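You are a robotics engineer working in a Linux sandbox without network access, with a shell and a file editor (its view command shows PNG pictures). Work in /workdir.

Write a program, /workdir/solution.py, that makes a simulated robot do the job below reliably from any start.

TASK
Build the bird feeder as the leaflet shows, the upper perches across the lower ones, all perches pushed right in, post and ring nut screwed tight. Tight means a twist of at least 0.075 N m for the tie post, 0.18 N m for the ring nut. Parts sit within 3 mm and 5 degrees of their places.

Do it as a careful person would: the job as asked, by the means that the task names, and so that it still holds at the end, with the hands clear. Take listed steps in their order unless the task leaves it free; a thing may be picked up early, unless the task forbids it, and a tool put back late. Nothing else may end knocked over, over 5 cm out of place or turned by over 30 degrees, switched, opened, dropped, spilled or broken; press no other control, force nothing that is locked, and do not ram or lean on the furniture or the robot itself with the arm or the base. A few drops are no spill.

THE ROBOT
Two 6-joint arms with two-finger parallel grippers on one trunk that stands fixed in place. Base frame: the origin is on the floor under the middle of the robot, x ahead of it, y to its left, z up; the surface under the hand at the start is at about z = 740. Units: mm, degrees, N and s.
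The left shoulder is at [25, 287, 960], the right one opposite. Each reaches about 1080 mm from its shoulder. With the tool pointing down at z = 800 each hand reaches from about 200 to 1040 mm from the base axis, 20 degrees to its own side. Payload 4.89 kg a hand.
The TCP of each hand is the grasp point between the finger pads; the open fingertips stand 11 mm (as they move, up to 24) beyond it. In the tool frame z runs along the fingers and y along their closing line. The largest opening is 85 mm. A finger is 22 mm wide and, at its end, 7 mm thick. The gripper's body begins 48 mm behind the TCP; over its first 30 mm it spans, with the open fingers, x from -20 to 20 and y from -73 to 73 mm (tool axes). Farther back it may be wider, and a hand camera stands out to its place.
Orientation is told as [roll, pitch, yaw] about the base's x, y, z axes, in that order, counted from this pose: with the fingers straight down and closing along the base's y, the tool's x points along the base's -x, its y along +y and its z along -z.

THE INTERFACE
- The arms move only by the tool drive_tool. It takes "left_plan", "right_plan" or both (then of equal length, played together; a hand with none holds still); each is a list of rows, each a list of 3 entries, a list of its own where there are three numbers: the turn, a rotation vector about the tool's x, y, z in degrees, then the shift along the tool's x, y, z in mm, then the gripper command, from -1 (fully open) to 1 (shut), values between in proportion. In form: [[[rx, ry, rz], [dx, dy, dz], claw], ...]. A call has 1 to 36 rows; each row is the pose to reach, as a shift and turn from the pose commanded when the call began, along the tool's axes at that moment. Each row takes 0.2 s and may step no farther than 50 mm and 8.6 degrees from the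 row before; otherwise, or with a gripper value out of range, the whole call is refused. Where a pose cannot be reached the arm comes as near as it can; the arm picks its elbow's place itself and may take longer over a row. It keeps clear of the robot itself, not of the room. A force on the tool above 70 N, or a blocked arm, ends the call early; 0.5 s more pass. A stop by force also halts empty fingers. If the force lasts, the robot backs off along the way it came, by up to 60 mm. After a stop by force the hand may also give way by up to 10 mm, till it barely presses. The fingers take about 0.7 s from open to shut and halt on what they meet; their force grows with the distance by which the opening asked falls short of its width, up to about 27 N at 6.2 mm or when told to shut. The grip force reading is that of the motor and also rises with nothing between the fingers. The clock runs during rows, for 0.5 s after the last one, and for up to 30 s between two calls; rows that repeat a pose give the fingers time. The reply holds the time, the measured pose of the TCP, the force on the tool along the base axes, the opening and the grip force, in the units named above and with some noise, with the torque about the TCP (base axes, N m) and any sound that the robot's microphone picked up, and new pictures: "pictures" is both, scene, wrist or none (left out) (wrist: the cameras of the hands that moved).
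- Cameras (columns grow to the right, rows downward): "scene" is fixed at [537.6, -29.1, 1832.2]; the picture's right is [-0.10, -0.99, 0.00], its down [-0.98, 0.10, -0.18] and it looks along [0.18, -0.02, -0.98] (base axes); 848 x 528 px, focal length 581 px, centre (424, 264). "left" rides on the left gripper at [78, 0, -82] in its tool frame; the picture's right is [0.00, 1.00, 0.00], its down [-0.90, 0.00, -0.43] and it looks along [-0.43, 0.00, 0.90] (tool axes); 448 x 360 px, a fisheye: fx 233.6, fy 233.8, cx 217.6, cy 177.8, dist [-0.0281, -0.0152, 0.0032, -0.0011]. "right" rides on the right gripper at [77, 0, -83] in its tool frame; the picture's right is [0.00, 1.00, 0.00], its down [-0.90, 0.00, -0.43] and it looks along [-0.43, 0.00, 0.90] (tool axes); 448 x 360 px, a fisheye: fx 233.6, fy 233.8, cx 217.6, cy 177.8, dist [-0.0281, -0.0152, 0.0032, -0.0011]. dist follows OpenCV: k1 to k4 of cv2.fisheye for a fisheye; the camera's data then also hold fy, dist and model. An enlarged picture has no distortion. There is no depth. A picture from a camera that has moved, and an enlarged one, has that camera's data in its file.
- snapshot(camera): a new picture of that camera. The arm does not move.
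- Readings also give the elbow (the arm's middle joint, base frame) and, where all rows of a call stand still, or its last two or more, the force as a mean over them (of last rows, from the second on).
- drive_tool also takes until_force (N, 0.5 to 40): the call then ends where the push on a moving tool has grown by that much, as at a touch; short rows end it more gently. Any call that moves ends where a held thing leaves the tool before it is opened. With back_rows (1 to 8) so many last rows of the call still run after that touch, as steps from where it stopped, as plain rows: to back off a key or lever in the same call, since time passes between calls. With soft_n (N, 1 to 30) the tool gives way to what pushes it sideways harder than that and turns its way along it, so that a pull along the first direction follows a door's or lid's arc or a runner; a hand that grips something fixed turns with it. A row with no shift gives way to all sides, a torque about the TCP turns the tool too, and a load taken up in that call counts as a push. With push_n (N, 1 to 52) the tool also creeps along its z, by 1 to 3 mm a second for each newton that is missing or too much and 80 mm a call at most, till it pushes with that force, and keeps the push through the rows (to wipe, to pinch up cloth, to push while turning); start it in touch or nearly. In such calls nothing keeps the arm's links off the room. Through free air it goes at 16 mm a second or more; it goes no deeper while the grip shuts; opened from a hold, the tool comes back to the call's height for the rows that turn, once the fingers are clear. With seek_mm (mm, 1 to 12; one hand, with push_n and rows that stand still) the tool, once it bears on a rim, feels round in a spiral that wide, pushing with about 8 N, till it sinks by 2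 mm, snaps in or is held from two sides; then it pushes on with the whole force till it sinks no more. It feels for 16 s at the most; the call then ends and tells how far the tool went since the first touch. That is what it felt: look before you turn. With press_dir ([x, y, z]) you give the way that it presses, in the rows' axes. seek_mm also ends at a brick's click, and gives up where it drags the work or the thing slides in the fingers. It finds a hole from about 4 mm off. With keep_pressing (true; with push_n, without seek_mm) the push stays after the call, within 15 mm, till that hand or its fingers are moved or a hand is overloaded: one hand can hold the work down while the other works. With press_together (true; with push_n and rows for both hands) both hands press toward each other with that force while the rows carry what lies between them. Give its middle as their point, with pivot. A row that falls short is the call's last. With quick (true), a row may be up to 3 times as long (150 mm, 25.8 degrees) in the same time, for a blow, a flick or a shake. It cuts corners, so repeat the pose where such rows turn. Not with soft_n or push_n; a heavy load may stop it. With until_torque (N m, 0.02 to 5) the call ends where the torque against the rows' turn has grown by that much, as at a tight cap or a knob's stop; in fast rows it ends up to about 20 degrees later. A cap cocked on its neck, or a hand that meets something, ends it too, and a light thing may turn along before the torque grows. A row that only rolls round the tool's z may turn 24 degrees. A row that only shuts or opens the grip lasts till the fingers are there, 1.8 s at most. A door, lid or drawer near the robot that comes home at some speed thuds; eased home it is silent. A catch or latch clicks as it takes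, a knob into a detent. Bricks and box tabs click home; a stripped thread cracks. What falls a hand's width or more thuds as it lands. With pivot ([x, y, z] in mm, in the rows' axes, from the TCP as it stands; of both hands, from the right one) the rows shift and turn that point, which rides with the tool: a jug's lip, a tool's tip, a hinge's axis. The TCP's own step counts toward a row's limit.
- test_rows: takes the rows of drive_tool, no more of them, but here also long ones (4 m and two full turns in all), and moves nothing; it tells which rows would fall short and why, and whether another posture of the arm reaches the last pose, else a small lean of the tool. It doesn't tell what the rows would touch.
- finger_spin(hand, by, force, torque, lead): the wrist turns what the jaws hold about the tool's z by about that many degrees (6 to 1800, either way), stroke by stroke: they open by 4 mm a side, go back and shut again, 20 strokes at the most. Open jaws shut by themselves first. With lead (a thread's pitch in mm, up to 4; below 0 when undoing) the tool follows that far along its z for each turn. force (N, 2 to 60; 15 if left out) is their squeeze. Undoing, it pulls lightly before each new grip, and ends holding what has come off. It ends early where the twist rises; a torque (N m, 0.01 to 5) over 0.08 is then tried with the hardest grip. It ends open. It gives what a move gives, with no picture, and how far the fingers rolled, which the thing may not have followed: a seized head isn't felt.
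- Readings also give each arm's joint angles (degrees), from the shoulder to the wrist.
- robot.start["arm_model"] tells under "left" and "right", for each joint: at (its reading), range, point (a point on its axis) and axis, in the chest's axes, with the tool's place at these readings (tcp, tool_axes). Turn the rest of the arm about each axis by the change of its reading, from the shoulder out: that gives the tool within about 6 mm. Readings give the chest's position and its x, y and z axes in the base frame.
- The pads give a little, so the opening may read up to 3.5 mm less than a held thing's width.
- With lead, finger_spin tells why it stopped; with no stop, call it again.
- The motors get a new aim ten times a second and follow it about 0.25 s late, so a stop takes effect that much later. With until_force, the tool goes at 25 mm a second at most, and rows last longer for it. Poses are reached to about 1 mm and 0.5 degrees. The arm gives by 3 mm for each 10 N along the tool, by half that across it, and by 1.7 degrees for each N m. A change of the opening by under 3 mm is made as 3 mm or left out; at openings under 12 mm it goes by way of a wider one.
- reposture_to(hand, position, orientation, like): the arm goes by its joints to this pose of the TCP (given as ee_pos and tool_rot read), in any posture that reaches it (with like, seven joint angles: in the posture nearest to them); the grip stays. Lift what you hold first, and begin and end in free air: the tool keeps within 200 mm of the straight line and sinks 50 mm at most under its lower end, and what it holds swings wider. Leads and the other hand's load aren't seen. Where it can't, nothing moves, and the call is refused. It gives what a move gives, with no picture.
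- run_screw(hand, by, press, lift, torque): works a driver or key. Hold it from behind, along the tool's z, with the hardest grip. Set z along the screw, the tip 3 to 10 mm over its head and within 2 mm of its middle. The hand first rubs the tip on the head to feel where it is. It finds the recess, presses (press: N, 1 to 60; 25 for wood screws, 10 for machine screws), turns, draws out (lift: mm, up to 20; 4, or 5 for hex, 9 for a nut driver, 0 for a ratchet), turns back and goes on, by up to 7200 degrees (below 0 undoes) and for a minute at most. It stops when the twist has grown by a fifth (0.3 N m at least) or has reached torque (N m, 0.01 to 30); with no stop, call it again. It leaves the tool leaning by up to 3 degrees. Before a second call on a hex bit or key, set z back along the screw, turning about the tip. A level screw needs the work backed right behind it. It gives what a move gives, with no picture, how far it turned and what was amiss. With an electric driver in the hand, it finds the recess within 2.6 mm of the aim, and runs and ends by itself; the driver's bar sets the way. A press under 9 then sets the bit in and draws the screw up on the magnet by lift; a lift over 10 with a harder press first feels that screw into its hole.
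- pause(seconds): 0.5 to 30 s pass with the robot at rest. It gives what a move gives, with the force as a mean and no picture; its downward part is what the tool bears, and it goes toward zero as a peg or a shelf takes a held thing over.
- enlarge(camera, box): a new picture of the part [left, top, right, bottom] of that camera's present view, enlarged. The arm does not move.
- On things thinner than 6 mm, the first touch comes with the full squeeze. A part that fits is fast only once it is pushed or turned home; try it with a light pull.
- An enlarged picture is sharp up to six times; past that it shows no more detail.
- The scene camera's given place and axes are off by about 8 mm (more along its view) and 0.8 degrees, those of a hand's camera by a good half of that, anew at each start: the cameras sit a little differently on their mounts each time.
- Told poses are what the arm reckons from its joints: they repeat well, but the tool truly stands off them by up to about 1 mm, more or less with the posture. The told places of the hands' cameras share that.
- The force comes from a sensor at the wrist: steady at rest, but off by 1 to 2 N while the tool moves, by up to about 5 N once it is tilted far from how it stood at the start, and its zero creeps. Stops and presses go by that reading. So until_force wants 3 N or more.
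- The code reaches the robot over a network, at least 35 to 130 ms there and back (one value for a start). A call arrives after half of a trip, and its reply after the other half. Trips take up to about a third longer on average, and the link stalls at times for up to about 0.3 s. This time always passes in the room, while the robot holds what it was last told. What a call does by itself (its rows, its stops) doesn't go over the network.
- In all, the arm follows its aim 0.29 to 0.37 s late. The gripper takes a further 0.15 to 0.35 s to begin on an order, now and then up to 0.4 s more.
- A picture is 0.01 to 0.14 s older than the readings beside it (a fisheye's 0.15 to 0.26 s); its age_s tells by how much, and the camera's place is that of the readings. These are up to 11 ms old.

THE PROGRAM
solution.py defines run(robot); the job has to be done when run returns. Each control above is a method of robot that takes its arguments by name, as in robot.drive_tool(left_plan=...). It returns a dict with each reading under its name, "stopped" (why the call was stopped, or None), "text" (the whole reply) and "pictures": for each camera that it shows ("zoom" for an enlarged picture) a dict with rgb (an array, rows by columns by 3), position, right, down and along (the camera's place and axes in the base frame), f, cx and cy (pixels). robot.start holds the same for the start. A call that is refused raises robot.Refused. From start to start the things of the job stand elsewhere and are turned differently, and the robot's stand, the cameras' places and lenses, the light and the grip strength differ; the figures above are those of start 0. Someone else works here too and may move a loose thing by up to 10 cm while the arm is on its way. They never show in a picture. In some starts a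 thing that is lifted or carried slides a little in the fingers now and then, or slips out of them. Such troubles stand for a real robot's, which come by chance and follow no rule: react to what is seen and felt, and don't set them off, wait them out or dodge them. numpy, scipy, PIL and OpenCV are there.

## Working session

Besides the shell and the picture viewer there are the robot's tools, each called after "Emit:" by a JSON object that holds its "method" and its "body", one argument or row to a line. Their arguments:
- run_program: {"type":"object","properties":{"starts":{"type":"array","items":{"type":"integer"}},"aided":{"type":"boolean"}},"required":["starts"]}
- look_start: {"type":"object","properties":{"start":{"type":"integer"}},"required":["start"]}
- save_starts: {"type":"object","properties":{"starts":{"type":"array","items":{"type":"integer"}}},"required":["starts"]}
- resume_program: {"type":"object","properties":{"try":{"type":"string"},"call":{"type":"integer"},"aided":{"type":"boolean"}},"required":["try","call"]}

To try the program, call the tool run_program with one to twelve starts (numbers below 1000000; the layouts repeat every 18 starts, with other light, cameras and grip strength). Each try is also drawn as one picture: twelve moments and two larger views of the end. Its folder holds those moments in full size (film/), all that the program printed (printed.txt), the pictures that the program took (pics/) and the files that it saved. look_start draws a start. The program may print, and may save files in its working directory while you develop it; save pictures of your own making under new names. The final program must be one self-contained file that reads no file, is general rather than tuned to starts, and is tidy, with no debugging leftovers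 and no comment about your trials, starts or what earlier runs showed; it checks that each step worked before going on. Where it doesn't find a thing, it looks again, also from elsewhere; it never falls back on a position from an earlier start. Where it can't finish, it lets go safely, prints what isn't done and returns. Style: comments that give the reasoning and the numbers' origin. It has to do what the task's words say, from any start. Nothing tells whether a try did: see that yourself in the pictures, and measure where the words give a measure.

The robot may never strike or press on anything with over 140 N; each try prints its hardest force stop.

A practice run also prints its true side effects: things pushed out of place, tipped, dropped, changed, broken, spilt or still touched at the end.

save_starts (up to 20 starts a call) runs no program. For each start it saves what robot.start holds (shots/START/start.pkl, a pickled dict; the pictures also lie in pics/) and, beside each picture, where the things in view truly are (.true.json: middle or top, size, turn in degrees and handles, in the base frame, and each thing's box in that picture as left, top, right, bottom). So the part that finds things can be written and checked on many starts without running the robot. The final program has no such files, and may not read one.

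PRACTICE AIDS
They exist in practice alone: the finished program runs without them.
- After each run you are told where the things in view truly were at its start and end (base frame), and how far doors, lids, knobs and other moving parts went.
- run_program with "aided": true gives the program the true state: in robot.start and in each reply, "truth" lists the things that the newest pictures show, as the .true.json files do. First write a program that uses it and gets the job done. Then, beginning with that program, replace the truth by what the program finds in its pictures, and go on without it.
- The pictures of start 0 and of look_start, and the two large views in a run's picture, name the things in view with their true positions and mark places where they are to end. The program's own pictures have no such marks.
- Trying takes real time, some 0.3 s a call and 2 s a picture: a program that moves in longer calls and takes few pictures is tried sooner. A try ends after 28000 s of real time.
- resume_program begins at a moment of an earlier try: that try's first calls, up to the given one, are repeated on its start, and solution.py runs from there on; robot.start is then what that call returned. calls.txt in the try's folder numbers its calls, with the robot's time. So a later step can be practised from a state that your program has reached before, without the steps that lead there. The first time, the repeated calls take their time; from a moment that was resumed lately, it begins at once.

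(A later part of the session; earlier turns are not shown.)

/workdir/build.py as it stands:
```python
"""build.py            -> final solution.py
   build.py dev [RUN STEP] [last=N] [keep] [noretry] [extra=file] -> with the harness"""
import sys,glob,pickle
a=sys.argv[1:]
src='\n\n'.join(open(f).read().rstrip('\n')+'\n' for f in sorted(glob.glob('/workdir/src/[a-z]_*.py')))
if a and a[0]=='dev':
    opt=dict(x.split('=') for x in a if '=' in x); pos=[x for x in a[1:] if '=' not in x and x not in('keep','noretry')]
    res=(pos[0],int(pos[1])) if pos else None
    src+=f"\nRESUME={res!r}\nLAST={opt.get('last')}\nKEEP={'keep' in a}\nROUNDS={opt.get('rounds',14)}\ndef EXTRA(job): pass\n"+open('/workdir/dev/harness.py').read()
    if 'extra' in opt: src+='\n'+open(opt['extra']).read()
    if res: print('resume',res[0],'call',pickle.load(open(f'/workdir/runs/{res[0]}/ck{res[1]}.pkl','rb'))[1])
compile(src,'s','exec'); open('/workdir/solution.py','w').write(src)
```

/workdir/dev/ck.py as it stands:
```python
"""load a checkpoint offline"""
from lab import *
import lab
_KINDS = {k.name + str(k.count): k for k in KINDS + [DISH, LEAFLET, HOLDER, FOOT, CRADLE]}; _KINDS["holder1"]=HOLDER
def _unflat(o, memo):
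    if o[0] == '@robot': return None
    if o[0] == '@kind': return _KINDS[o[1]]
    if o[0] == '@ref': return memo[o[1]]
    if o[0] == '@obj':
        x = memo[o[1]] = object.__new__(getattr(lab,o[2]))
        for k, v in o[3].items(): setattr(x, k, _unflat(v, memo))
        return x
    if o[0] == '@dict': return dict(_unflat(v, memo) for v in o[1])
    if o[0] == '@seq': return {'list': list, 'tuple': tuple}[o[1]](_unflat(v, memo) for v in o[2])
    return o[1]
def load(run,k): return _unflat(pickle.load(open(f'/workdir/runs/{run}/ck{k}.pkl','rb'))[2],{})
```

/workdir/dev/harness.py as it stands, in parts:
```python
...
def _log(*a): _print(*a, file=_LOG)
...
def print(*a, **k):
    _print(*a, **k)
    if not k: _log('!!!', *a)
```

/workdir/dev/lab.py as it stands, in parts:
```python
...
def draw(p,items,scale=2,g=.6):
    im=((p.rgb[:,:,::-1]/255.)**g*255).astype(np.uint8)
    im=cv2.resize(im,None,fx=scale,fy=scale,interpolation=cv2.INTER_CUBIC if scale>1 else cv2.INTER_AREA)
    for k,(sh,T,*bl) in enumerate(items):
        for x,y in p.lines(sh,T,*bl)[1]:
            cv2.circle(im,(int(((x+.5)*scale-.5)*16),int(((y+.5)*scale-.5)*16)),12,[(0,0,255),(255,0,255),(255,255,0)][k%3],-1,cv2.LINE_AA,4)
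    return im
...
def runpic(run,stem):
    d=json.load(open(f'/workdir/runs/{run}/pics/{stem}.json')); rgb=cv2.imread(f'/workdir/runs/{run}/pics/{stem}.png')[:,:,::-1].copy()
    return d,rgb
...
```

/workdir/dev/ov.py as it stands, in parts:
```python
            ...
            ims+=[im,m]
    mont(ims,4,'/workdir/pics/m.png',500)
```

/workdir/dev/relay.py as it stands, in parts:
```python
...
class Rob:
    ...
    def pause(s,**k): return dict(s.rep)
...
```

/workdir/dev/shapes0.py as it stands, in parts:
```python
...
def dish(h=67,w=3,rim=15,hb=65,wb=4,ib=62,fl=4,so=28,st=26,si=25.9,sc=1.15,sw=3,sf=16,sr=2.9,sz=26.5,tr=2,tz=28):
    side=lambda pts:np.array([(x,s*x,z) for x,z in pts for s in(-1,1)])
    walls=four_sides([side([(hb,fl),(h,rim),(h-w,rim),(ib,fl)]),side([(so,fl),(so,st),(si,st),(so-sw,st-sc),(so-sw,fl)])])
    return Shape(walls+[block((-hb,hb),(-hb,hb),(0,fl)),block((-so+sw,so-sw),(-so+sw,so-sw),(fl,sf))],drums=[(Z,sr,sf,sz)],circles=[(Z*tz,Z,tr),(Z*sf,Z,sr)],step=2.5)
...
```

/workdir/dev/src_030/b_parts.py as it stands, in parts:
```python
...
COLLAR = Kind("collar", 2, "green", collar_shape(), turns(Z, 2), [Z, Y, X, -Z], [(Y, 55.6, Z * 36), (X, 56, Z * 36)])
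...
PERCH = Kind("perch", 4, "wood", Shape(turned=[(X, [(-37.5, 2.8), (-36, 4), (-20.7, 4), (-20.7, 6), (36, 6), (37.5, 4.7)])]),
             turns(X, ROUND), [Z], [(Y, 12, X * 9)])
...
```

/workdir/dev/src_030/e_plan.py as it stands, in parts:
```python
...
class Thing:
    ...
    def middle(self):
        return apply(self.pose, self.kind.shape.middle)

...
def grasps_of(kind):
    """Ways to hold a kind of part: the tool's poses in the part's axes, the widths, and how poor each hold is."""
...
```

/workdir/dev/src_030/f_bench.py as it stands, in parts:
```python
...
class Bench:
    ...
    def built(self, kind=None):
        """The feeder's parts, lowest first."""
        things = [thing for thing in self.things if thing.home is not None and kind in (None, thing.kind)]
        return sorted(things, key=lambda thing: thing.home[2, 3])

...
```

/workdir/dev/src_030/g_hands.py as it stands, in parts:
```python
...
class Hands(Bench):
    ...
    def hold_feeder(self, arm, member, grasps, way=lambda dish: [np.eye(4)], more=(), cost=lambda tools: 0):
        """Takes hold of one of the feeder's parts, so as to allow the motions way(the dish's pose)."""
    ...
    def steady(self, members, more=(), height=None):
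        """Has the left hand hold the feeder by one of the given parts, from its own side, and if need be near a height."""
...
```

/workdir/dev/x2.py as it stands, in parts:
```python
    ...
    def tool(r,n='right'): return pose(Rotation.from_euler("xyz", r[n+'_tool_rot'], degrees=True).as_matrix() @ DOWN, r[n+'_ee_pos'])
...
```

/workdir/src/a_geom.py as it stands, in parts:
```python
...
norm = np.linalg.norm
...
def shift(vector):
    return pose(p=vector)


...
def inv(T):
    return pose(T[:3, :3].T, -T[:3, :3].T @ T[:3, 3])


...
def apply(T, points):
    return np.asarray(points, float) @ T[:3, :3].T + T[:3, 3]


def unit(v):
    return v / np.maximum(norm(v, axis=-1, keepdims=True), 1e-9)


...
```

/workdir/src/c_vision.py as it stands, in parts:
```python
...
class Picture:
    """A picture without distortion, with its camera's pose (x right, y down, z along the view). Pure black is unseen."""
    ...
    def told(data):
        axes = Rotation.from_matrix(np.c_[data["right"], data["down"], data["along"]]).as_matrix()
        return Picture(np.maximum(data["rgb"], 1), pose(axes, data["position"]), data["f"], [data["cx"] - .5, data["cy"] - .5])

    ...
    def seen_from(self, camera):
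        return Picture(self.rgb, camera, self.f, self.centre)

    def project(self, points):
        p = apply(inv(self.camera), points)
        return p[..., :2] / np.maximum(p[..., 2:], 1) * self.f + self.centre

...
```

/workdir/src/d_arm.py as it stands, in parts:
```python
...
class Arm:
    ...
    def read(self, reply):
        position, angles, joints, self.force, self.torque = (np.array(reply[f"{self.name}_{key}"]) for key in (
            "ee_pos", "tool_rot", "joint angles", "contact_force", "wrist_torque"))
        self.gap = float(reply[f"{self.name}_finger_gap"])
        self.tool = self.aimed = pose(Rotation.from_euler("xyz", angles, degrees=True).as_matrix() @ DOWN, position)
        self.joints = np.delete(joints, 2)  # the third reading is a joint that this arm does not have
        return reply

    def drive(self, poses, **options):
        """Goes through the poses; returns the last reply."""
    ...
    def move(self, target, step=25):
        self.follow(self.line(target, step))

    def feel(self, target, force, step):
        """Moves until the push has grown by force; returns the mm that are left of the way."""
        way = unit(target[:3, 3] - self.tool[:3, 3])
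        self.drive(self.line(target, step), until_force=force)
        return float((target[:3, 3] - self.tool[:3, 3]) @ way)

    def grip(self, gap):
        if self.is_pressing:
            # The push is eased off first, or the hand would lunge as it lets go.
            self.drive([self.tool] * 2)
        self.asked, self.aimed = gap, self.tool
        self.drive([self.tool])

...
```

```bash
cd /workdir; grep -E "perches" runs/031_start116/log.txt | uniq -c | cut -c1-230 | tail -40; W=200 ./lg 031_start116 17 | grep -E "finger_spin|check|!!!"
```

```text
     24      perches [[624.0, -60.0, 775.0], [674.0, -10.0, 863.0], [675.0, -108.0, 863.0], [723.0, -59.0, 775.0]] [[674.0, -59.0, 878.0], [674.0, -60.0, 790.0]]
      1      perches [[624.0, -60.0, 775.0], [674.0, -10.0, 863.0], [675.0, -108.0, 863.0], [723.0, -59.0, 775.0]] [[675.0, -59.0, 878.0], [674.0, -60.0, 790.0]]
      1      perches [[625.0, -60.0, 775.0], [674.0, -10.0, 863.0], [675.0, -108.0, 863.0], [723.0, -59.0, 775.0]] [[675.0, -59.0, 878.0], [674.0, -60.0, 790.0]]
      1      perches [[625.0, -60.0, 775.0], [674.0, -10.0, 863.0], [675.0, -107.0, 863.0], [723.0, -59.0, 775.0]] [[675.0, -59.0, 878.0], [674.0, -60.0, 790.0]]
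     18      perches [[625.0, -60.0, 775.0], [674.0, -10.0, 863.0], [675.0, -108.0, 863.0], [723.0, -59.0, 775.0]] [[675.0, -59.0, 878.0], [674.0, -60.0, 790.0]]
      9      perches [[625.0, -60.0, 775.0], [675.0, -10.0, 863.0], [676.0, -108.0, 863.0], [723.0, -59.0, 775.0]] [[675.0, -59.0, 878.0], [674.0, -60.0, 790.0]]
      2      perches [[625.0, -60.0, 775.0], [674.0, -10.0, 863.0], [675.0, -108.0, 863.0], [723.0, -59.0, 775.0]] [[675.0, -59.0, 878.0], [674.0, -60.0, 790.0]]
      7      perches [[625.0, -60.0, 775.0], [674.0, -10.0, 863.0], [676.0, -108.0, 863.0], [723.0, -59.0, 775.0]] [[675.0, -59.0, 878.0], [674.0, -60.0, 790.0]]
      3      perches [[625.0, -60.0, 775.0], [675.0, -10.0, 862.0], [676.0, -108.0, 862.0], [724.0, -59.0, 775.0]] [[675.0, -59.0, 878.0], [674.0, -60.0, 790.0]]
      4      perches [[625.0, -60.0, 775.0], [675.0, -10.0, 863.0], [676.0, -108.0, 863.0], [724.0, -59.0, 775.0]] [[675.0, -59.0, 878.0], [674.0, -60.0, 790.0]]
 check ring nut [(0.56, array([-0.1, 0.3, 1.1, -0.1, 0.2, 0. ])), (0.56, array([-0.1, 0.3, 1.1, -0.1, 0.3, 0. ])), (0.57, array([-0.1, 0.4, 1.1, -0.1, 0.4, -0. ]))]
 #554 1381s r finger_spin {'hand': 'right', 'by': 1800, 'force': 20, 'torque': 0.238, 'lead': 1} p[673. -59.7 1008.7] r[-0. 1. -135.] F[0.2 0.2 -0.1] g37.1 fingers rolled: 1050.0 strokes: 7
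 #555 1446s r finger_spin {'hand': 'right', 'by': 1800, 'force': 20, 'torque': 0.238, 'lead': 1} p[673.3 -59.8 1007.2] r[0. 0. -134.] F[0.1 0.2 0.1] g36.8 fingers rolled: 900.0 strokes: 6
 #556 1506s r finger_spin {'hand': 'right', 'by': 1800, 'force': 20, 'torque': 0.238, 'lead': 1} p[673.7 -60.6 1006.1] r[-0. -1. 45.] F[0.2 0.4 0.2] g36.0 fingers rolled: 360.0 strokes: 7 stopped: the
 check ring nut [(0.37, array([0.1, 0.4, 0.1, -0.1, 0. , -0. ])), (0.42, array([0.3, 0.7, 1.1, -0. , -0.2, 0. ])), (0.46, array([0.7, 1. , 2.2, -0.1, -0.3, -0.1]))]
```

```bash
cd /workdir && for r in runs/030_* runs/029_* runs/027_*; do echo -n "$(basename $r): "; awk '/^=== /{on=($3=="perch")} on && /^   left/{printf "%s@%s ",$2,$3} on && /until_force.: (18|35)/{ if ($0 ~ /click|sound/) printf "(snd) "}' $r/log.txt; echo; done; grep -hoE "(click|thud|crack|sound)[^;]*" runs/030_*/log.txt | sort | uniq -c; W=170 ./lg 030_start116 17 | grep -A12 "^ #614"
```

```text
030_start113: -1.8@6 -2.4@6 -1.9@6 -1.1@6 
030_start115: -1.2@6 -1.3@6 -1.7@6 -1.0@6 
030_start116: -2.0@6 -2.0@6 -1.1@6 -0.9@6 
030_start119: -1.7@6 -1.5@6 -1.3@6 -0.6@6 
030_start120: -1.9@6 -2.1@6 -2.1@6 -1.6@6 
030_start121: -2.3@6 -2.6@6 -2.3@6 -0.8@6 
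029_start145: -1.9@6 -2.2@6 -1.3@6 -1.3@6 
029_start147: -2.0@6 -2.2@6 
029_start148: -1.8@6 -1.6@6 -1.5@6 -1.0@6 
029_start150: -1.2@6 -1.2@6 
027_start108: -2.3@6 -2.0@6 -2.0@6 -1.2@6 
027_start111: -1.9@6 -1.7@6 -1.8@6 -1.3@6 
027_start112: 
027_start117: -2.2@6 -2.6@6 19.1@6 15.4@6 14.6@6 -1.2@6 -1.9@6 
027_start118: -1.3@6 -1.9@6 -1.7@6 -0.6@6 
027_start125: -2.1@6 -2.4@6 -1.6@6 -0.7@6 
 #614 1554s r 2 p[674.9 -59.8 1073. ] r[-0. -0. 15.] F[0.3 -0.5 0.3] g35.1
 #615 1558s r 16 {'until_force': 5} p[674. -59.7 1007.9] r[-0. -0. 15.] F[0.1 0.4 0.4] g35.1
 #616 1559s r 1 p[674.5 -60.4 1007.9] r[0. 0. 15.] F[0.6 -2.7 0.6] g24.1
 #617 1571s r finger_spin {'hand': 'right', 'by': 1800, 'force': 20, 'torque': 0.24, 'lead': 1} p[674.8 -60.8 1007.5] r[-0. 0. 9.] F[0.3 0.2 0.2] g36.5 fingers rolled: 5.
 #618 1572s r 1 p[674.8 -60.8 1007.5] r[-0. 0. 9.] F[0.1 0.1 0.2] g36.5
 #619 1574s r 9 p[674.6 -60.7 1072.3] r[-0. 0. 9.] F[-0.1 0.1 0.1] g36.5
 #620 1576s l 1 p[674.7 -33.1 883.2] r[-0. -60. -89.] F[-0.7 -2.1 -1.8] g66.7
 #621 1578s l 9 p[674.6 23.4 914.9] r[-0. -60. -89.] F[0. -3.1 -2.4] g66.7
 #622 fit dish 0.54 n199 at [673.8 -60.7 753.4] moved [-0.3 -0.1 -0.1 -0. -0. 0.1] vs truth [-0.2 0.3 -0.6]
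 #623 fit ring nut 0.43 n190 at [673.2 -60.1 999.7] moved [0.5 0.1 0.9 0.5 0.7 71.3]
 #623 fit ring nut 0.42 n192 at [673.6 -60.1 999. ] moved [0.4 0.1 0.1 -0.1 0.2 0.1]
 #623 fit ring nut 0.43 n190 at [673.2 -60.1 999.7] moved [0.5 0.1 0.9 0.5 0.7 71.3]
 #623 fit ring nut 0.42 n192 at [673.4 -60.1 999.4] moved [0.6 0.1 0.6 -0.1 0.1 0.1]
```

```bash
cd /workdir && cat > dev/x_pull.py <<'E'
def EXTRA(job):
    arm = job.right
    perch = min(job.built(PERCH), key=lambda t: t.middle[1] - t.middle[2])
    collar = job.built(COLLAR)[1]
    job.steady([collar], height=perch.middle[2])
    job.hold_feeder(arm, perch, grasps_of(PERCH))
    out = unit((perch.middle - job.dish.middle) * [1, 1, 0]); T0 = arm.tool.copy()
    def state(tag):
        r = arm.read(job.robot.pause(seconds=1))
        T = job.robot._r.snapshot(camera='scene').get('truth') or []
        p = min((np.array(t['centre']) for t in T if t['name'] == 'perch'), key=lambda c: norm(c - perch.middle))
        c = max((np.array(t['centre']) for t in T if t['name'] == 'port collar'), key=lambda c: c[2])
        _log('@@', tag, 'tool', round(float((arm.tool - T0)[:3, 3] @ out), 1), 'F', round(float(arm.force @ out), 1), 'perch', p - c)
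    def pull():
        for d in (1, 2, 3, 5, 8):
            arm.drive([shift(out * d) @ T0] * 3); state(f'pull {d}')
    state('held'); pull()
    for f in (6, 18, 35):
        arm.feel(shift(out * -25) @ T0, f, 1.5); state(f'push {f}')
        arm.drive([T0] * 3); state('back'); pull()
E
python3 build.py dev 030_start116 14 last=14 extra=dev/x_pull.py
```

```text
resume 030_start116 call 462
```

Emit:
{"method": "resume_program", "body": {
  "try": "030_start116",
  "call": 462,
  "aided": true
}}

```text
start 116: the program ran to its end; ended at 1228 s after 91 calls; force stops 0; side effects: bf collar0 is still touched; bf perch2 is still touched; picture: runs/032_start116/film.png
truly, at the start (base frame, mm): seed dish middle [763.0, -71.0, 754.0], turned -89.0 degrees; port collar middle [886.0, 324.0, 776.0], turned -106.0 degrees; feeding port middle [644.0, 179.0, 763.0], turned -133.0 degrees; perch middle [682.0, -268.0, 762.0], turned -94.0 degrees; feeding port middle [750.0, 338.0, 763.0], turned -77.0 degrees; perch middle [724.0, -271.0, 762.0], turned -94.0 degrees; seed tube middle [716.0, 98.0, 769.0], turned 74.0 degrees; port collar middle [867.0, 239.0, 781.0], turned -164.0 degrees; feeding port middle [797.0, 103.0, 763.0], turned -180.0 degrees; perch middle [766.0, -273.0, 762.0], turned -94.0 degrees; feeding port middle [799.0, 177.0, 763.0], turned -14.0 degrees; perch middle [808.0, -276.0, 762.0], turned -94.0 degrees; seed tube middle [673.0, 245.0, 769.0], turned 5.0 degrees; feeder roof middle [960.0, -379.0, 763.0], turned -69.0 degrees; rain washer middle [673.0, -455.0, 753.0], turned -40.0 degrees; tie post middle [771.0, -434.0, 866.0], turned -94.0 degrees
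truly, at the end (base frame, mm): seed dish middle [673.0, -54.0, 754.0], turned 90.0 degrees; port collar middle [674.0, -55.0, 879.0], turned -90.0 degrees; feeding port middle [640.0, -54.0, 800.0], turned 180.0 degrees; perch middle [624.0, -54.0, 775.0], turned -179.0 degrees; feeding port middle [706.0, -54.0, 800.0], turned 0.0 degrees; perch middle [673.0, -6.0, 864.0], turned 91.0 degrees; seed tube middle [716.0, 98.0, 769.0], turned 74.0 degrees; port collar middle [673.0, -54.0, 790.0], turned 0.0 degrees; feeding port middle [674.0, -21.0, 889.0], turned 90.0 degrees; perch middle [673.0, -115.0, 864.0], turned -90.0 degrees; feeding port middle [674.0, -88.0, 889.0], turned -90.0 degrees; perch middle [723.0, -54.0, 775.0], turned 1.0 degrees; seed tube middle [673.0, -54.0, 834.0], turned 90.0 degrees; feeder roof middle [960.0, -379.0, 763.0], turned -69.0 degrees; tie post middle [673.0, -54.0, 873.0], turned -108.0 degrees; feeder fittings board middle [788.0, -335.0, 754.0], turned -94.0 degrees
```

```bash
cd /workdir; grep "@@" runs/032_start116/log.txt
```

```text
@@ held tool 0.0 F -0.1 perch [ -1. -49. -14.]
@@ pull 1 tool 0.5 F -0.9 perch [ -1. -49. -14.]
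@@ pull 2 tool 1.6 F -1.0 perch [ -1. -50. -14.]
@@ pull 3 tool 3.9 F -0.8 perch [ -1. -52. -14.]
@@ pull 5 tool 4.5 F -0.9 perch [ -1. -53. -14.]
@@ pull 8 tool 8.0 F -0.8 perch [ -1. -56. -15.]
@@ push 6 tool -0.3 F -0.4 perch [ -1. -48. -15.]
@@ back tool -0.2 F -0.6 perch [  0. -49. -14.]
@@ pull 1 tool 0.7 F -1.2 perch [  0. -50. -15.]
@@ pull 2 tool 1.9 F -1.0 perch [  0. -51. -14.]
@@ pull 3 tool 3.3 F -0.8 perch [ -1. -52. -14.]
@@ pull 5 tool 5.0 F -1.7 perch [  0. -54. -14.]
@@ pull 8 tool 7.7 F -0.6 perch [  0. -57. -14.]
@@ push 18 tool -5.7 F 0.7 perch [  0. -48. -15.]
@@ back tool 0.2 F -1.4 perch [ -1. -53. -15.]
@@ pull 1 tool 0.9 F -1.4 perch [ -1. -54. -14.]
@@ pull 2 tool 2.1 F -1.5 perch [  0. -55. -15.]
@@ pull 3 tool 2.8 F -1.4 perch [ -1. -56. -14.]
@@ pull 5 tool 4.9 F -2.0 perch [ -1. -58. -14.]
@@ pull 8 tool 8.0 F -1.9 perch [ -1. -61. -15.]
@@ push 35 tool -14.9 F 25.5 perch [ -1. -48. -16.]
@@ back tool -8.3 F 5.2 perch [  0. -49. -16.]
@@ pull 1 tool -2.5 F -6.8 perch [  0. -49. -15.]
@@ pull 2 tool 3.5 F -1.8 perch [ -1. -57. -15.]
@@ pull 3 tool 3.5 F -1.7 perch [ -1. -57. -15.]
@@ pull 5 tool 5.5 F -1.7 perch [ -1. -58. -15.]
@@ pull 8 tool 7.5 F -1.6 perch [ -1. -60. -15.]
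```

```bash
cd /workdir && grep -B3 -E "@@ (push|back|pull 1|pull 2)" runs/032_start116/log.txt | grep -v "^--" | tail -42 | cut -c1-220; grep -n "push_in\|perch" runs/032_start116/printed.txt | head -3
```

```text
  #477 1148s r 3  p[ 673.  -130.2  879.4] r[ -0. -30.  90.] F[3.7 1.2 1. ] g11.6
  #478 1150s r pause {'seconds': 1} p[ 673.  -130.3  879.4] r[ -0. -30.  90.] F[3.9 1.  1.2] g11.6
@@ pull 2 tool 1.6 F -1.0 perch [ -1. -50. -14.]
@@ pull 8 tool 8.0 F -0.8 perch [ -1. -56. -15.]
  #485 1161s r 25 {'until_force': 6} p[ 673.1 -128.2  879.2] r[ -0. -30.  90.] F[2.1 0.2 1.2] g11.6 stopped in row 11 (right hand): the force on the tool changed by as much as was asked
  #486 1163s r pause {'seconds': 1} p[ 673.4 -128.4  879. ] r[ -0. -30.  90.] F[2.5 0.4 3. ] g11.6
@@ push 6 tool -0.3 F -0.4 perch [ -1. -48. -15.]
  #487 1164s r 3  p[ 672.8 -128.5  879.7] r[  0. -30.  90.] F[4.3 0.8 2. ] g11.6
  #488 1166s r pause {'seconds': 1} p[ 672.8 -128.5  879.7] r[  0. -30.  90.] F[4.4 0.6 1.9] g11.6
@@ back tool -0.2 F -0.6 perch [  0. -49. -14.]
  #489 1167s r 3  p[ 672.9 -129.4  878.7] r[  0. -30.  90.] F[4.2 1.2 1.8] g11.6
  #490 1169s r pause {'seconds': 1} p[ 672.9 -129.4  878.7] r[  0. -30.  90.] F[4.1 1.2 1.8] g11.6
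@@ pull 1 tool 0.7 F -1.2 perch [  0. -50. -15.]
  #491 1170s r 3  p[ 672.7 -130.6  879.2] r[ -0. -30.  90.] F[3.5 1.3 1.7] g11.6
  #492 1172s r pause {'seconds': 1} p[ 672.7 -130.6  879.2] r[ -0. -30.  90.] F[3.8 1.  1.8] g11.6
@@ pull 2 tool 1.9 F -1.0 perch [  0. -51. -14.]
@@ pull 8 tool 7.7 F -0.6 perch [  0. -57. -14.]
  #499 1184s r 24 {'until_force': 18} p[ 673.8 -123.3  879.4] r[ -0. -30.  90.] F[ 2.8 -0.6  1.1] g11.6 stopped in row 16 (right hand): the force on the tool changed by as much as was asked
  #500 1186s r pause {'seconds': 1} p[ 673.3 -123.   879.7] r[ -0. -30.  90.] F[ 4.  -0.7  1.2] g11.6
@@ push 18 tool -5.7 F 0.7 perch [  0. -48. -15.]
  #501 1187s r 3  p[ 673.1 -128.8  878.9] r[  0. -31.  90.] F[3.7 1.7 1.9] g11.6
  #502 1188s r pause {'seconds': 1} p[ 673.1 -128.9  878.9] r[  0. -31.  90.] F[3.7 1.4 2. ] g11.6
@@ back tool 0.2 F -1.4 perch [ -1. -53. -15.]
  #503 1190s r 3  p[ 673.3 -129.5  879.2] r[ -0. -30.  90.] F[4.  1.5 1.9] g11.6
  #504 1191s r pause {'seconds': 1} p[ 673.3 -129.6  879.2] r[ -0. -30.  90.] F[3.8 1.4 2.1] g11.6
@@ pull 1 tool 0.9 F -1.4 perch [ -1. -54. -14.]
  #505 1193s r 3  p[ 672.4 -130.7  879.4] r[ -0. -30.  90.] F[4.7 1.8 1.1] g11.6
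  #506 1194s r pause {'seconds': 1} p[ 672.4 -130.8  879.4] r[ -0. -30.  90.] F[4.8 1.5 1.2] g11.6
@@ pull 2 tool 2.1 F -1.5 perch [  0. -55. -15.]
@@ pull 8 tool 8.0 F -1.9 perch [ -1. -61. -15.]
  #513 1209s r 25 {'until_force': 35} p[ 675.  -113.8  879.9] r[ -0. -29.  90.] F[  4.9 -25.4   2.3] g11.6
  #514 1210s r pause {'seconds': 1} p[ 675.  -113.8  879.9] r[ -0. -29.  90.] F[  4.7 -25.5   2.2] g11.6
@@ push 35 tool -14.9 F 25.5 perch [ -1. -48. -16.]
  #515 1212s r 3  p[ 673.  -120.4  878.2] r[ -0. -31.  90.] F[ 7.8 -5.2  1. ] g11.6
  #516 1213s r pause {'seconds': 1} p[ 673.  -120.4  878.1] r[ -0. -31.  90.] F[ 7.7 -5.3  1. ] g11.6
@@ back tool -8.3 F 5.2 perch [  0. -49. -16.]
  #517 1215s r 3  p[ 671.6 -125.9  878.5] r[ -0. -31.  90.] F[7.5 7.4 0.6] g11.6
  #518 1216s r pause {'seconds': 1} p[ 671.6 -126.2  878.5] r[ -0. -31.  90.] F[7.5 6.8 0.7] g11.6
@@ pull 1 tool -2.5 F -6.8 perch [  0. -49. -15.]
  #519 1218s r 3  p[ 673.  -132.1  879.3] r[  0. -30.  90.] F[4.6 2.  0.8] g11.6
  #520 1219s r pause {'seconds': 1} p[ 673.  -132.2  879.3] r[  0. -30.  90.] F[4.4 1.8 0.7] g11.6
@@ pull 2 tool 3.5 F -1.8 perch [ -1. -57. -15.]
```

```bash
cd /workdir && cat > dev/x_pull.py <<'E'
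def EXTRA(job):
    arm = job.right
    perch = min(job.built(PERCH), key=lambda t: t.middle[1] - t.middle[2])
    collar = job.built(COLLAR)[1]
    job.steady([collar], height=perch.middle[2])
    job.hold_feeder(arm, perch, grasps_of(PERCH))
    out = unit((perch.middle - job.dish.middle) * [1, 1, 0])
    arm.grip(23); arm.move(shift(X * 1.5) @ arm.tool); arm.grip(0)
    def state(tag, T0):
        r = arm.read(job.robot.pause(seconds=.5))
        T = job.robot._r.snapshot(camera='scene').get('truth') or []
        p = min((np.array(t['centre']) for t in T if t['name'] == 'perch'), key=lambda c: norm(c - perch.middle))
        c = max((np.array(t['centre']) for t in T if t['name'] == 'port collar'), key=lambda c: c[2])
        _log('@@', tag, 'tool', round(float((arm.tool - T0)[:3, 3] @ out), 1), 'F', arm.force, arm.torque.round(2).tolist(), 'perch', p - c, c)
    for f in (18, 30, 40):
        T0 = arm.tool.copy()
        arm.feel(shift(out * -35) @ arm.tool, f, 1.5); state(f'push {f}', T0)
        arm.grip(23); state('open', T0); arm.grip(0); T0 = arm.tool.copy(); state('shut', T0)
        for d in (1, 2, 3, 4.5, 6, 8):
            arm.drive([shift(out * d) @ T0] * 3); arm.aimed = shift(out * d) @ T0; state(f'pull {d}', T0)
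E
python3 build.py dev 030_start116 14 last=14 extra=dev/x_pull.py
```

```text
resume 030_start116 call 462
```

Emit:
{"method": "resume_program", "body": {
  "try": "030_start116",
  "call": 462,
  "aided": true
}}

```text
start 116: the program ran to its end; ended at 1223 s after 95 calls; force stops 0; side effects: bf collar0 is still touched; bf perch2 is still touched; bf port3 is still touched; picture: runs/033_start116/film.png
truly, at the start (base frame, mm): seed dish middle [763.0, -71.0, 754.0], turned -89.0 degrees; port collar middle [886.0, 324.0, 776.0], turned -106.0 degrees; feeding port middle [644.0, 179.0, 763.0], turned -133.0 degrees; perch middle [682.0, -268.0, 762.0], turned -94.0 degrees; feeding port middle [750.0, 338.0, 763.0], turned -77.0 degrees; perch middle [724.0, -271.0, 762.0], turned -94.0 degrees; seed tube middle [716.0, 98.0, 769.0], turned 74.0 degrees; port collar middle [867.0, 239.0, 781.0], turned -164.0 degrees; feeding port middle [797.0, 103.0, 763.0], turned -180.0 degrees; perch middle [766.0, -273.0, 762.0], turned -94.0 degrees; feeding port middle [799.0, 177.0, 763.0], turned -14.0 degrees; perch middle [808.0, -276.0, 762.0], turned -94.0 degrees; seed tube middle [673.0, 245.0, 769.0], turned 5.0 degrees; feeder roof middle [960.0, -379.0, 763.0], turned -69.0 degrees; rain washer middle [673.0, -455.0, 753.0], turned -40.0 degrees; tie post middle [771.0, -434.0, 866.0], turned -94.0 degrees
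truly, at the end (base frame, mm): seed dish middle [676.0, -38.0, 754.0], turned 90.0 degrees; port collar middle [677.0, -41.0, 882.0], turned -90.0 degrees; feeding port middle [644.0, -37.0, 800.0], turned -180.0 degrees; perch middle [628.0, -38.0, 775.0], turned -179.0 degrees; feeding port middle [710.0, -37.0, 800.0], turned 0.0 degrees; perch middle [677.0, 9.0, 872.0], turned 91.0 degrees; seed tube middle [716.0, 98.0, 769.0], turned 74.0 degrees; port collar middle [677.0, -38.0, 790.0], turned 0.0 degrees; feeding port middle [678.0, -9.0, 895.0], turned 90.0 degrees; perch middle [677.0, -89.0, 864.0], turned -91.0 degrees; feeding port middle [678.0, -75.0, 890.0], turned -90.0 degrees; perch middle [728.0, -37.0, 775.0], turned 1.0 degrees; seed tube middle [677.0, -38.0, 834.0], turned 90.0 degrees; feeder roof middle [960.0, -379.0, 763.0], turned -69.0 degrees; rain washer middle [673.0, -455.0, 753.0], turned -40.0 degrees; tie post middle [676.0, -38.0, 873.0], turned -107.0 degrees
```

```bash
cd /workdir; grep "@@" runs/033_start116/log.txt
```

```text
@@ push 18 tool -6.3 F [4.8 0.2 3.3] [0.0, 0.07, -0.06] perch [ -1. -48. -15.] [675. -54. 878.]
@@ open tool -6.3 F [1.2 0.1 0.9] [-0.08, 0.13, 0.1] perch [  0. -48. -15.] [675. -54. 878.]
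@@ shut tool 0.0 F [2.2 0.3 1. ] [-0.08, 0.11, 0.07] perch [  0. -48. -15.] [675. -54. 878.]
@@ pull 1 tool 0.6 F [3.4 1.7 3. ] [-0.02, 0.12, -0.01] perch [  0. -49. -16.] [675. -54. 878.]
@@ pull 2 tool 2.4 F [3.6 1.5 0.9] [-0.06, 0.04, -0.09] perch [ -1. -50. -15.] [675. -54. 878.]
@@ pull 3 tool 2.4 F [2.1 0.6 3. ] [0.07, 0.06, -0.02] perch [  0. -50. -16.] [675. -54. 878.]
@@ pull 4.5 tool 4.6 F [2.5 0.8 1.2] [-0.12, 0.1, 0.0] perch [  0. -53. -16.] [675. -54. 878.]
@@ pull 6 tool 6.0 F [1.4 0.3 0.6] [-0.08, 0.16, 0.07] perch [  0. -54. -16.] [675. -54. 878.]
@@ pull 8 tool 8.3 F [1.6 0.5 1.1] [-0.11, 0.15, 0.08] perch [  0. -56. -16.] [675. -54. 878.]
@@ push 30 tool -18.3 F [ 4.1 -0.3  0.8] [-0.12, 0.1, -0.05] perch [  0. -48. -17.] [676. -44. 880.]
@@ open tool -18.8 F [1.2 0.4 0.6] [-0.07, 0.12, 0.07] perch [  0. -48. -17.] [677. -44. 880.]
@@ shut tool 0.0 F [3.8 0.4 1.4] [-0.13, 0.08, -0.05] perch [  0. -49. -16.] [676. -44. 879.]
@@ pull 1 tool 1.1 F [3.6 1.2 2.3] [-0.03, 0.07, -0.04] perch [  0. -48. -17.] [676. -45. 879.]
@@ pull 2 tool 1.8 F [3.9 1.6 1.3] [-0.08, 0.08, -0.05] perch [  0. -49. -16.] [676. -45. 879.]
@@ pull 3 tool 2.9 F [3.6 1.6 1.1] [-0.09, 0.06, -0.07] perch [  0. -51. -16.] [676. -45. 879.]
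@@ pull 4.5 tool 4.8 F [4.3 2.  1.1] [-0.1, 0.05, -0.11] perch [ -1. -52. -16.] [676. -45. 879.]
@@ pull 6 tool 6.0 F [3.3 1.5 1.1] [-0.13, 0.09, -0.03] perch [ -1. -53. -16.] [677. -45. 879.]
@@ pull 8 tool 7.8 F [4.5 1.8 1. ] [-0.1, 0.09, -0.06] perch [  0. -55. -16.] [676. -45. 879.]
@@ push 40 tool -23.2 F [  6.2 -32.1   0.8] [-0.52, 0.03, 0.01] perch [  0. -47. -20.] [678. -32. 882.]
@@ open tool -27.6 F [  3.5 -21.3  -4.1] [-0.16, 0.12, 0.09] perch [ -1. -48. -21.] [679. -35. 883.]
@@ shut tool 0.0 F [  5.8 -20.3   0.8] [-0.25, 0.0, -0.07] perch [ -1. -48. -19.] [678. -35. 883.]
@@ pull 1 tool 0.3 F [  6.6 -18.3   0.8] [-0.25, -0.02, -0.14] perch [ -1. -48. -19.] [678. -35. 883.]
@@ pull 2 tool 1.3 F [  6.  -15.7   0.6] [-0.25, 0.01, -0.11] perch [ -1. -48. -19.] [678. -36. 883.]
@@ pull 3 tool 2.1 F [  5.6 -13.1   0.8] [-0.24, 0.02, -0.11] perch [ -1. -48. -19.] [678. -37. 883.]
@@ pull 4.5 tool 3.2 F [ 4.9 -9.5  0.7] [-0.23, 0.07, -0.07] perch [ -1. -48. -18.] [678. -38. 882.]
@@ pull 6 tool 5.0 F [ 4.7 -5.1  0.8] [-0.26, 0.07, -0.08] perch [  0. -48. -18.] [677. -40. 882.]
@@ pull 8 tool 6.5 F [ 3.9 -1.4  0.6] [-0.26, 0.15, 0.0] perch [  0. -48. -18.] [677. -41. 882.]
```

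```bash
cd /workdir/dev && cat > pf.py <<'E'
from ck import *
run='030_start116'; j=load(run,18); arm=j.right
perch=min(j.built(PERCH),key=lambda t:t.middle[1]-t.middle[2]); out=unit((perch.middle-j.dish.middle)*[1,1,0]); ims=[]
for n in [495,501,506,517,523,550,561]+list(range(586,601))+[602,613,622]:
    try: d,rgb=runpic(run,f'{n:03d}_zoom')
    except Exception as e: continue
    p=Picture.told({**d,'rgb':rgb}); p=p.seen_from(p.camera@inv(arm.camera)@arm.mount@arm.camera) if n<580 or n>600 else p
    bl=[(t.kind.shape,t.pose) for t in j.built() if t is not perch and not t.kind.shape.clear]
    xy=p.project(apply(perch.pose,X*36))
    if (xy<0).any() or (xy>p.size).any(): continue
    print(n,xy); 
    im=draw(p,[(PERCH.shape,perch.pose,bl)],2); x,y=(xy*2).astype(int); im=cv2.copyMakeBorder(im,150,150,150,150,0)[y:y+300,x:x+300]
    cv2.putText(im,str(n),(5,20),0,.7,(255,255,255),2); ims.append(im)
while len(ims)%5: ims.append(ims[0]*0)
cv2.imwrite('/workdir/pics/m.png',np.vstack([np.hstack(ims[i:i+5]) for i in range(0,len(ims),5)]))
E
python3 pf.py
```

```text
506 [215.02 205.62]
```

View /workdir/pics/m.png

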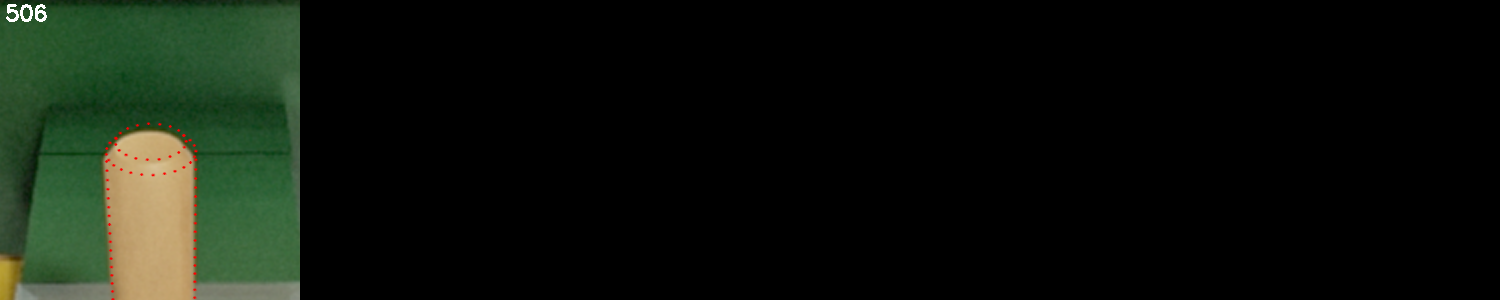

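```bash
cd /workdir && W=150 ./lg 030_start115 14 14 | grep -E "fit tube|!!!|recogn" | head -12; echo; W=150 ./lg 030_start121 8 8 | grep -E "fit tube|!!!|recogn" | head -12; grep -h "check perch" runs/030_*/log.txt | sed -E 's/array//g; s/ +/ /g' | cut -c1-110
```

```text
 #451 fit tube 0.14 n668 at [730.8 130.1 768.3] moved [-1.8 1.6 -10.8 8. 6. -3.5] vs truth [1.8 0.1 -0.7]
!!! tube 2: a tube is not where it was
 recognised roof 0.64 at [1054.7 -349.5 760.2] up [0. 0. 1.]
 recognised ring nut 0.37 at [694.2 -369. 758.6] up [0.9 0.5 -0.2]
 recognised tube 0.54 at [730.9 129.3 769.5] up [0. -0.1 1. ]
 #492 fit tube 0.45 n668 at [729.9 130.9 768.7] moved [-1. 1.5 -0.8 5.5 1. -0. ] vs truth [0.9 0.9 -0.3]
 #492 fit tube 0.45 n668 at [729.9 130.8 768.7] moved [0.8 0.1 -0.3 0. -0.1 0. ] vs truth [0.9 0.8 -0.3]
 #498 fit tube 0.23 n540 at [767.2 -105.3 1025.2] moved [-0. 0.5 0.2 0. -0. 0.1] vs truth [1.2 0.7 -0.8]
 #498 fit tube 0.23 n540 at [767.3 -105.3 1025.2] moved [-0.1 0.5 0.2 0. -0. 0.1] vs truth [1.3 0.7 -0.8]
 #504 fit tube 0.22 n511 at [766.4 -105.7 935. ] moved [0. 0.2 -0.1 0. 0. -0. ] vs truth [0.4 0.3 -1. ]
 #504 fit tube 0.22 n513 at [766.3 -105.7 935. ] moved [0.1 -0.2 -0.4 -0.1 0.1 -0.2] vs truth [0.3 0.3 -1. ]
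 #511 fit tube 0.34 n579 at [769.1 -104.5 921.6] moved [0.3 1. 0.5 -0. -0. -0.2] vs truth [1.1 0.5 -0.4]

 #271 fit tube 0.09 n598 at [731.7 307.2 778.3] moved [2.7 -5.9 8.8 2.2 4.1 2.5]
!!! tube 1: a tube is not where it was
 #308 fit tube 0.60 n668 at [749.8 396. 769.1] moved [0.6 0.2 0.2 -0.1 0. 0.1] vs truth [1.8 0. 0.1]
 recognised ring nut 0.52 at [641.7 -322. 757.3] up [0.9 -0.3 -0.4]
 recognised tube 0.58 at [746.3 240. 764.9] up [0.1 0.1 1. ]
 #312 fit tube 0.53 n668 at [749.2 395.8 768.9] moved [-0.6 -0.2 -0.2 -0.1 -0.1 -0. ] vs truth [1.2 -0.2 -0.1]
 #312 fit tube 0.53 n668 at [749.2 395.8 768.9] moved [0.3 -0. -0.1 -0. -0.1 0. ] vs truth [1.2 -0.2 -0.1]
 #318 fit tube 0.34 n572 at [722.1 -31.2 1024.7] moved [0.2 -0.1 0.2 0.2 0.3 0.1] vs truth [1.1 -0.2 -0.3]
 #318 fit tube 0.34 n573 at [722.1 -31.2 1024.7] moved [0.3 -0.1 0.2 0.2 0.3 0.2] vs truth [1.1 -0.2 -0.3]
 #324 fit tube 0.34 n523 at [721.1 -30.4 846.5] moved [0.4 -0.1 0.2 0. 0.1 0. ] vs truth [0.1 -0.4 -0.5]
 #324 fit tube 0.34 n522 at [721. -30.4 846.5] moved [0.2 -0.1 0. -0.1 -0.1 -0. ] vs truth [0. -0.4 -0.5]
 #331 fit tube 0.40 n545 at [720.7 -31.9 834. ] moved [0.4 -0.7 -0.1 -0. 0.2 0.1] vs truth [0.7 0.1 -0. ]
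 check perch [(0.44, ([ 0.1, -0. , 0. , -0. , -0. , -0.4])), (0.53, ([ 0. , -5.9, 0.1, 0. , -0. , -0.4])), (0.
 check perch [(0.52, ([ 0.5, -0.1, 0. , 0. , -0. , 0.5])), (0.55, ([ 0.6, -1.3, 0. , 0. , -0. , 0.4])), (0.56,
 check perch [(0.52, ([-0.1, 1.3, 0. , 0. , -0. , 0.5])), (0.52, ([-0.1, 1.3, -0. , 0. , -0. , 0.5])), (0.53, 
 check perch [(0.51, ([-0. , -1.8, -0. , -0. , 0. , 0.8])), (0.51, ([-0. , -1.8, -0. , -0. , 0. , 0.8])), (0.5
 check perch [(0.45, ([-0. , -0.1, 0.1, 0. , -0. , -0.5])), (0.47, ([ 1.2, -0.1, 0.1, -0. , 0. , -0.5])), (0.4
 check perch [(0.45, ([ 0. , 0.4, 0.1, 0. , 0. , -0.7])), (0.46, ([-1.4, 0.4, 0.1, 0. , 0. , -0.7])), (0.5, ([
 check perch [(0.46, ([-1.3, 0.1, -0.1, 0. , 0. , 0.5])), (0.46, ([-1.3, 0.2, 0. , 0. , 0. , 0.5])), (0.47, ([
 check perch [(0.45, ([ 1.2, -0.1, 0. , -0. , -0. , 0.3])), (0.45, ([ 1.2, -0.1, 0.1, -0. , -0. , 0.3])), (0.4
 check perch [(0.5, ([-0. , 0.7, 0.1, 0. , -0. , 0.6])), (0.54, ([ 1.1, 0.7, 0.1, 0. , -0. , 0.6])), (0.55, ([
 check perch [(0.51, ([-0. , -0.6, 0.1, -0. , -0. , 0.4])), (0.54, ([-1.1, -0.6, 0.1, -0. , -0. , 0.4])), (0.5
 check perch [(0.54, ([ 1.1, 0.1, 0. , -0. , -0. , 0. ])), (0.54, ([ 1.1, 0.2, -0. , -0. , -0. , -0. ])), (0.5
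 check perch [(0.53, ([-1.4, -0.1, 0.1, 0. , 0. , 0.6])), (0.53, ([-1.4, -0.1, 0. , 0. , 0. , 0.6])), (0.54, (
 check perch [(0.52, ([-0. , 0.8, 0.1, 0. , -0. , 0.7])), (0.57, ([ 1.6, 0.8, 0.1, 0. , -0. , 0.7])), (0.59, (
 check perch [(0.51, ([ 0.1, 0.2, 0.1, 0. , 0. , -0.7])), (0.55, ([-1.1, 0.2, 0. , 0. , -0. , -0.7])), (0.6, (
 check perch [(0.56, ([ 1.5, -0. , 0. , -0. , -0. , 0.8])), (0.56, ([ 1.5, -0. , 0. , -0. , -0. , 0.8])), (0.5
 check perch [(0.56, ([-1.4, 0.1, -0.1, 0. , 0. , 0.8])), (0.56, ([-1.4, 0.1, -0. , 0. , 0. , 0.8])), (0.57, (
 check perch [(0.48, ([ 0. , -0.7, 0.1, -0. , 0. , 0.6])), (0.5, ([-1.2, -0.7, 0.1, -0. , 0. , 0.6])), (0.54, 
 check perch [(0.49, ([-0. , 0.4, 0.2, 0. , -0. , 0.2])), (0.52, ([1.1, 0.5, 0.1, 0. , 0. , 0.2])), (0.53, ([ 
 check perch [(0.46, ([-0.1, 0. , 0. , -0. , 0. , -0.6])), (0.46, ([-0.1, 0.1, 0.1, -0. , 0. , -0.6])), (0.56,
 check perch [(0.5, ([ 0.1, 0.1, 0.1, -0. , -0. , -0.6])), (0.5, ([ 0.1, 0.2, 0.1, -0. , -0. , -0.6])), (0.56,
 check perch [(0.52, ([-0.5, -0. , 0.1, -0. , 0. , 0. ])), (0.55, ([-0.5, 1.1, 0. , -0. , 0. , 0. ])), (0.55, 
 check perch [(0.48, ([ 0. , 0. , 0.1, 0. , -0. , -0.4])), (0.5, ([ 0. , -1.1, 0. , 0. , 0. , -0.4])), (0.52, 
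 check perch [(0.5, ([-0.2, -1.6, -0.1, -0. , -0. , 0.7])), (0.5, ([-0.2, -1.6, -0. , -0. , 0. , 0.7])), (0.51
 check perch [(0.5, ([-0. , 1.2, -0. , 0. , -0. , 0.9])), (0.5, ([-0. , 1.2, -0.1, 0. , -0. , 0.9])), (0.52, (
```

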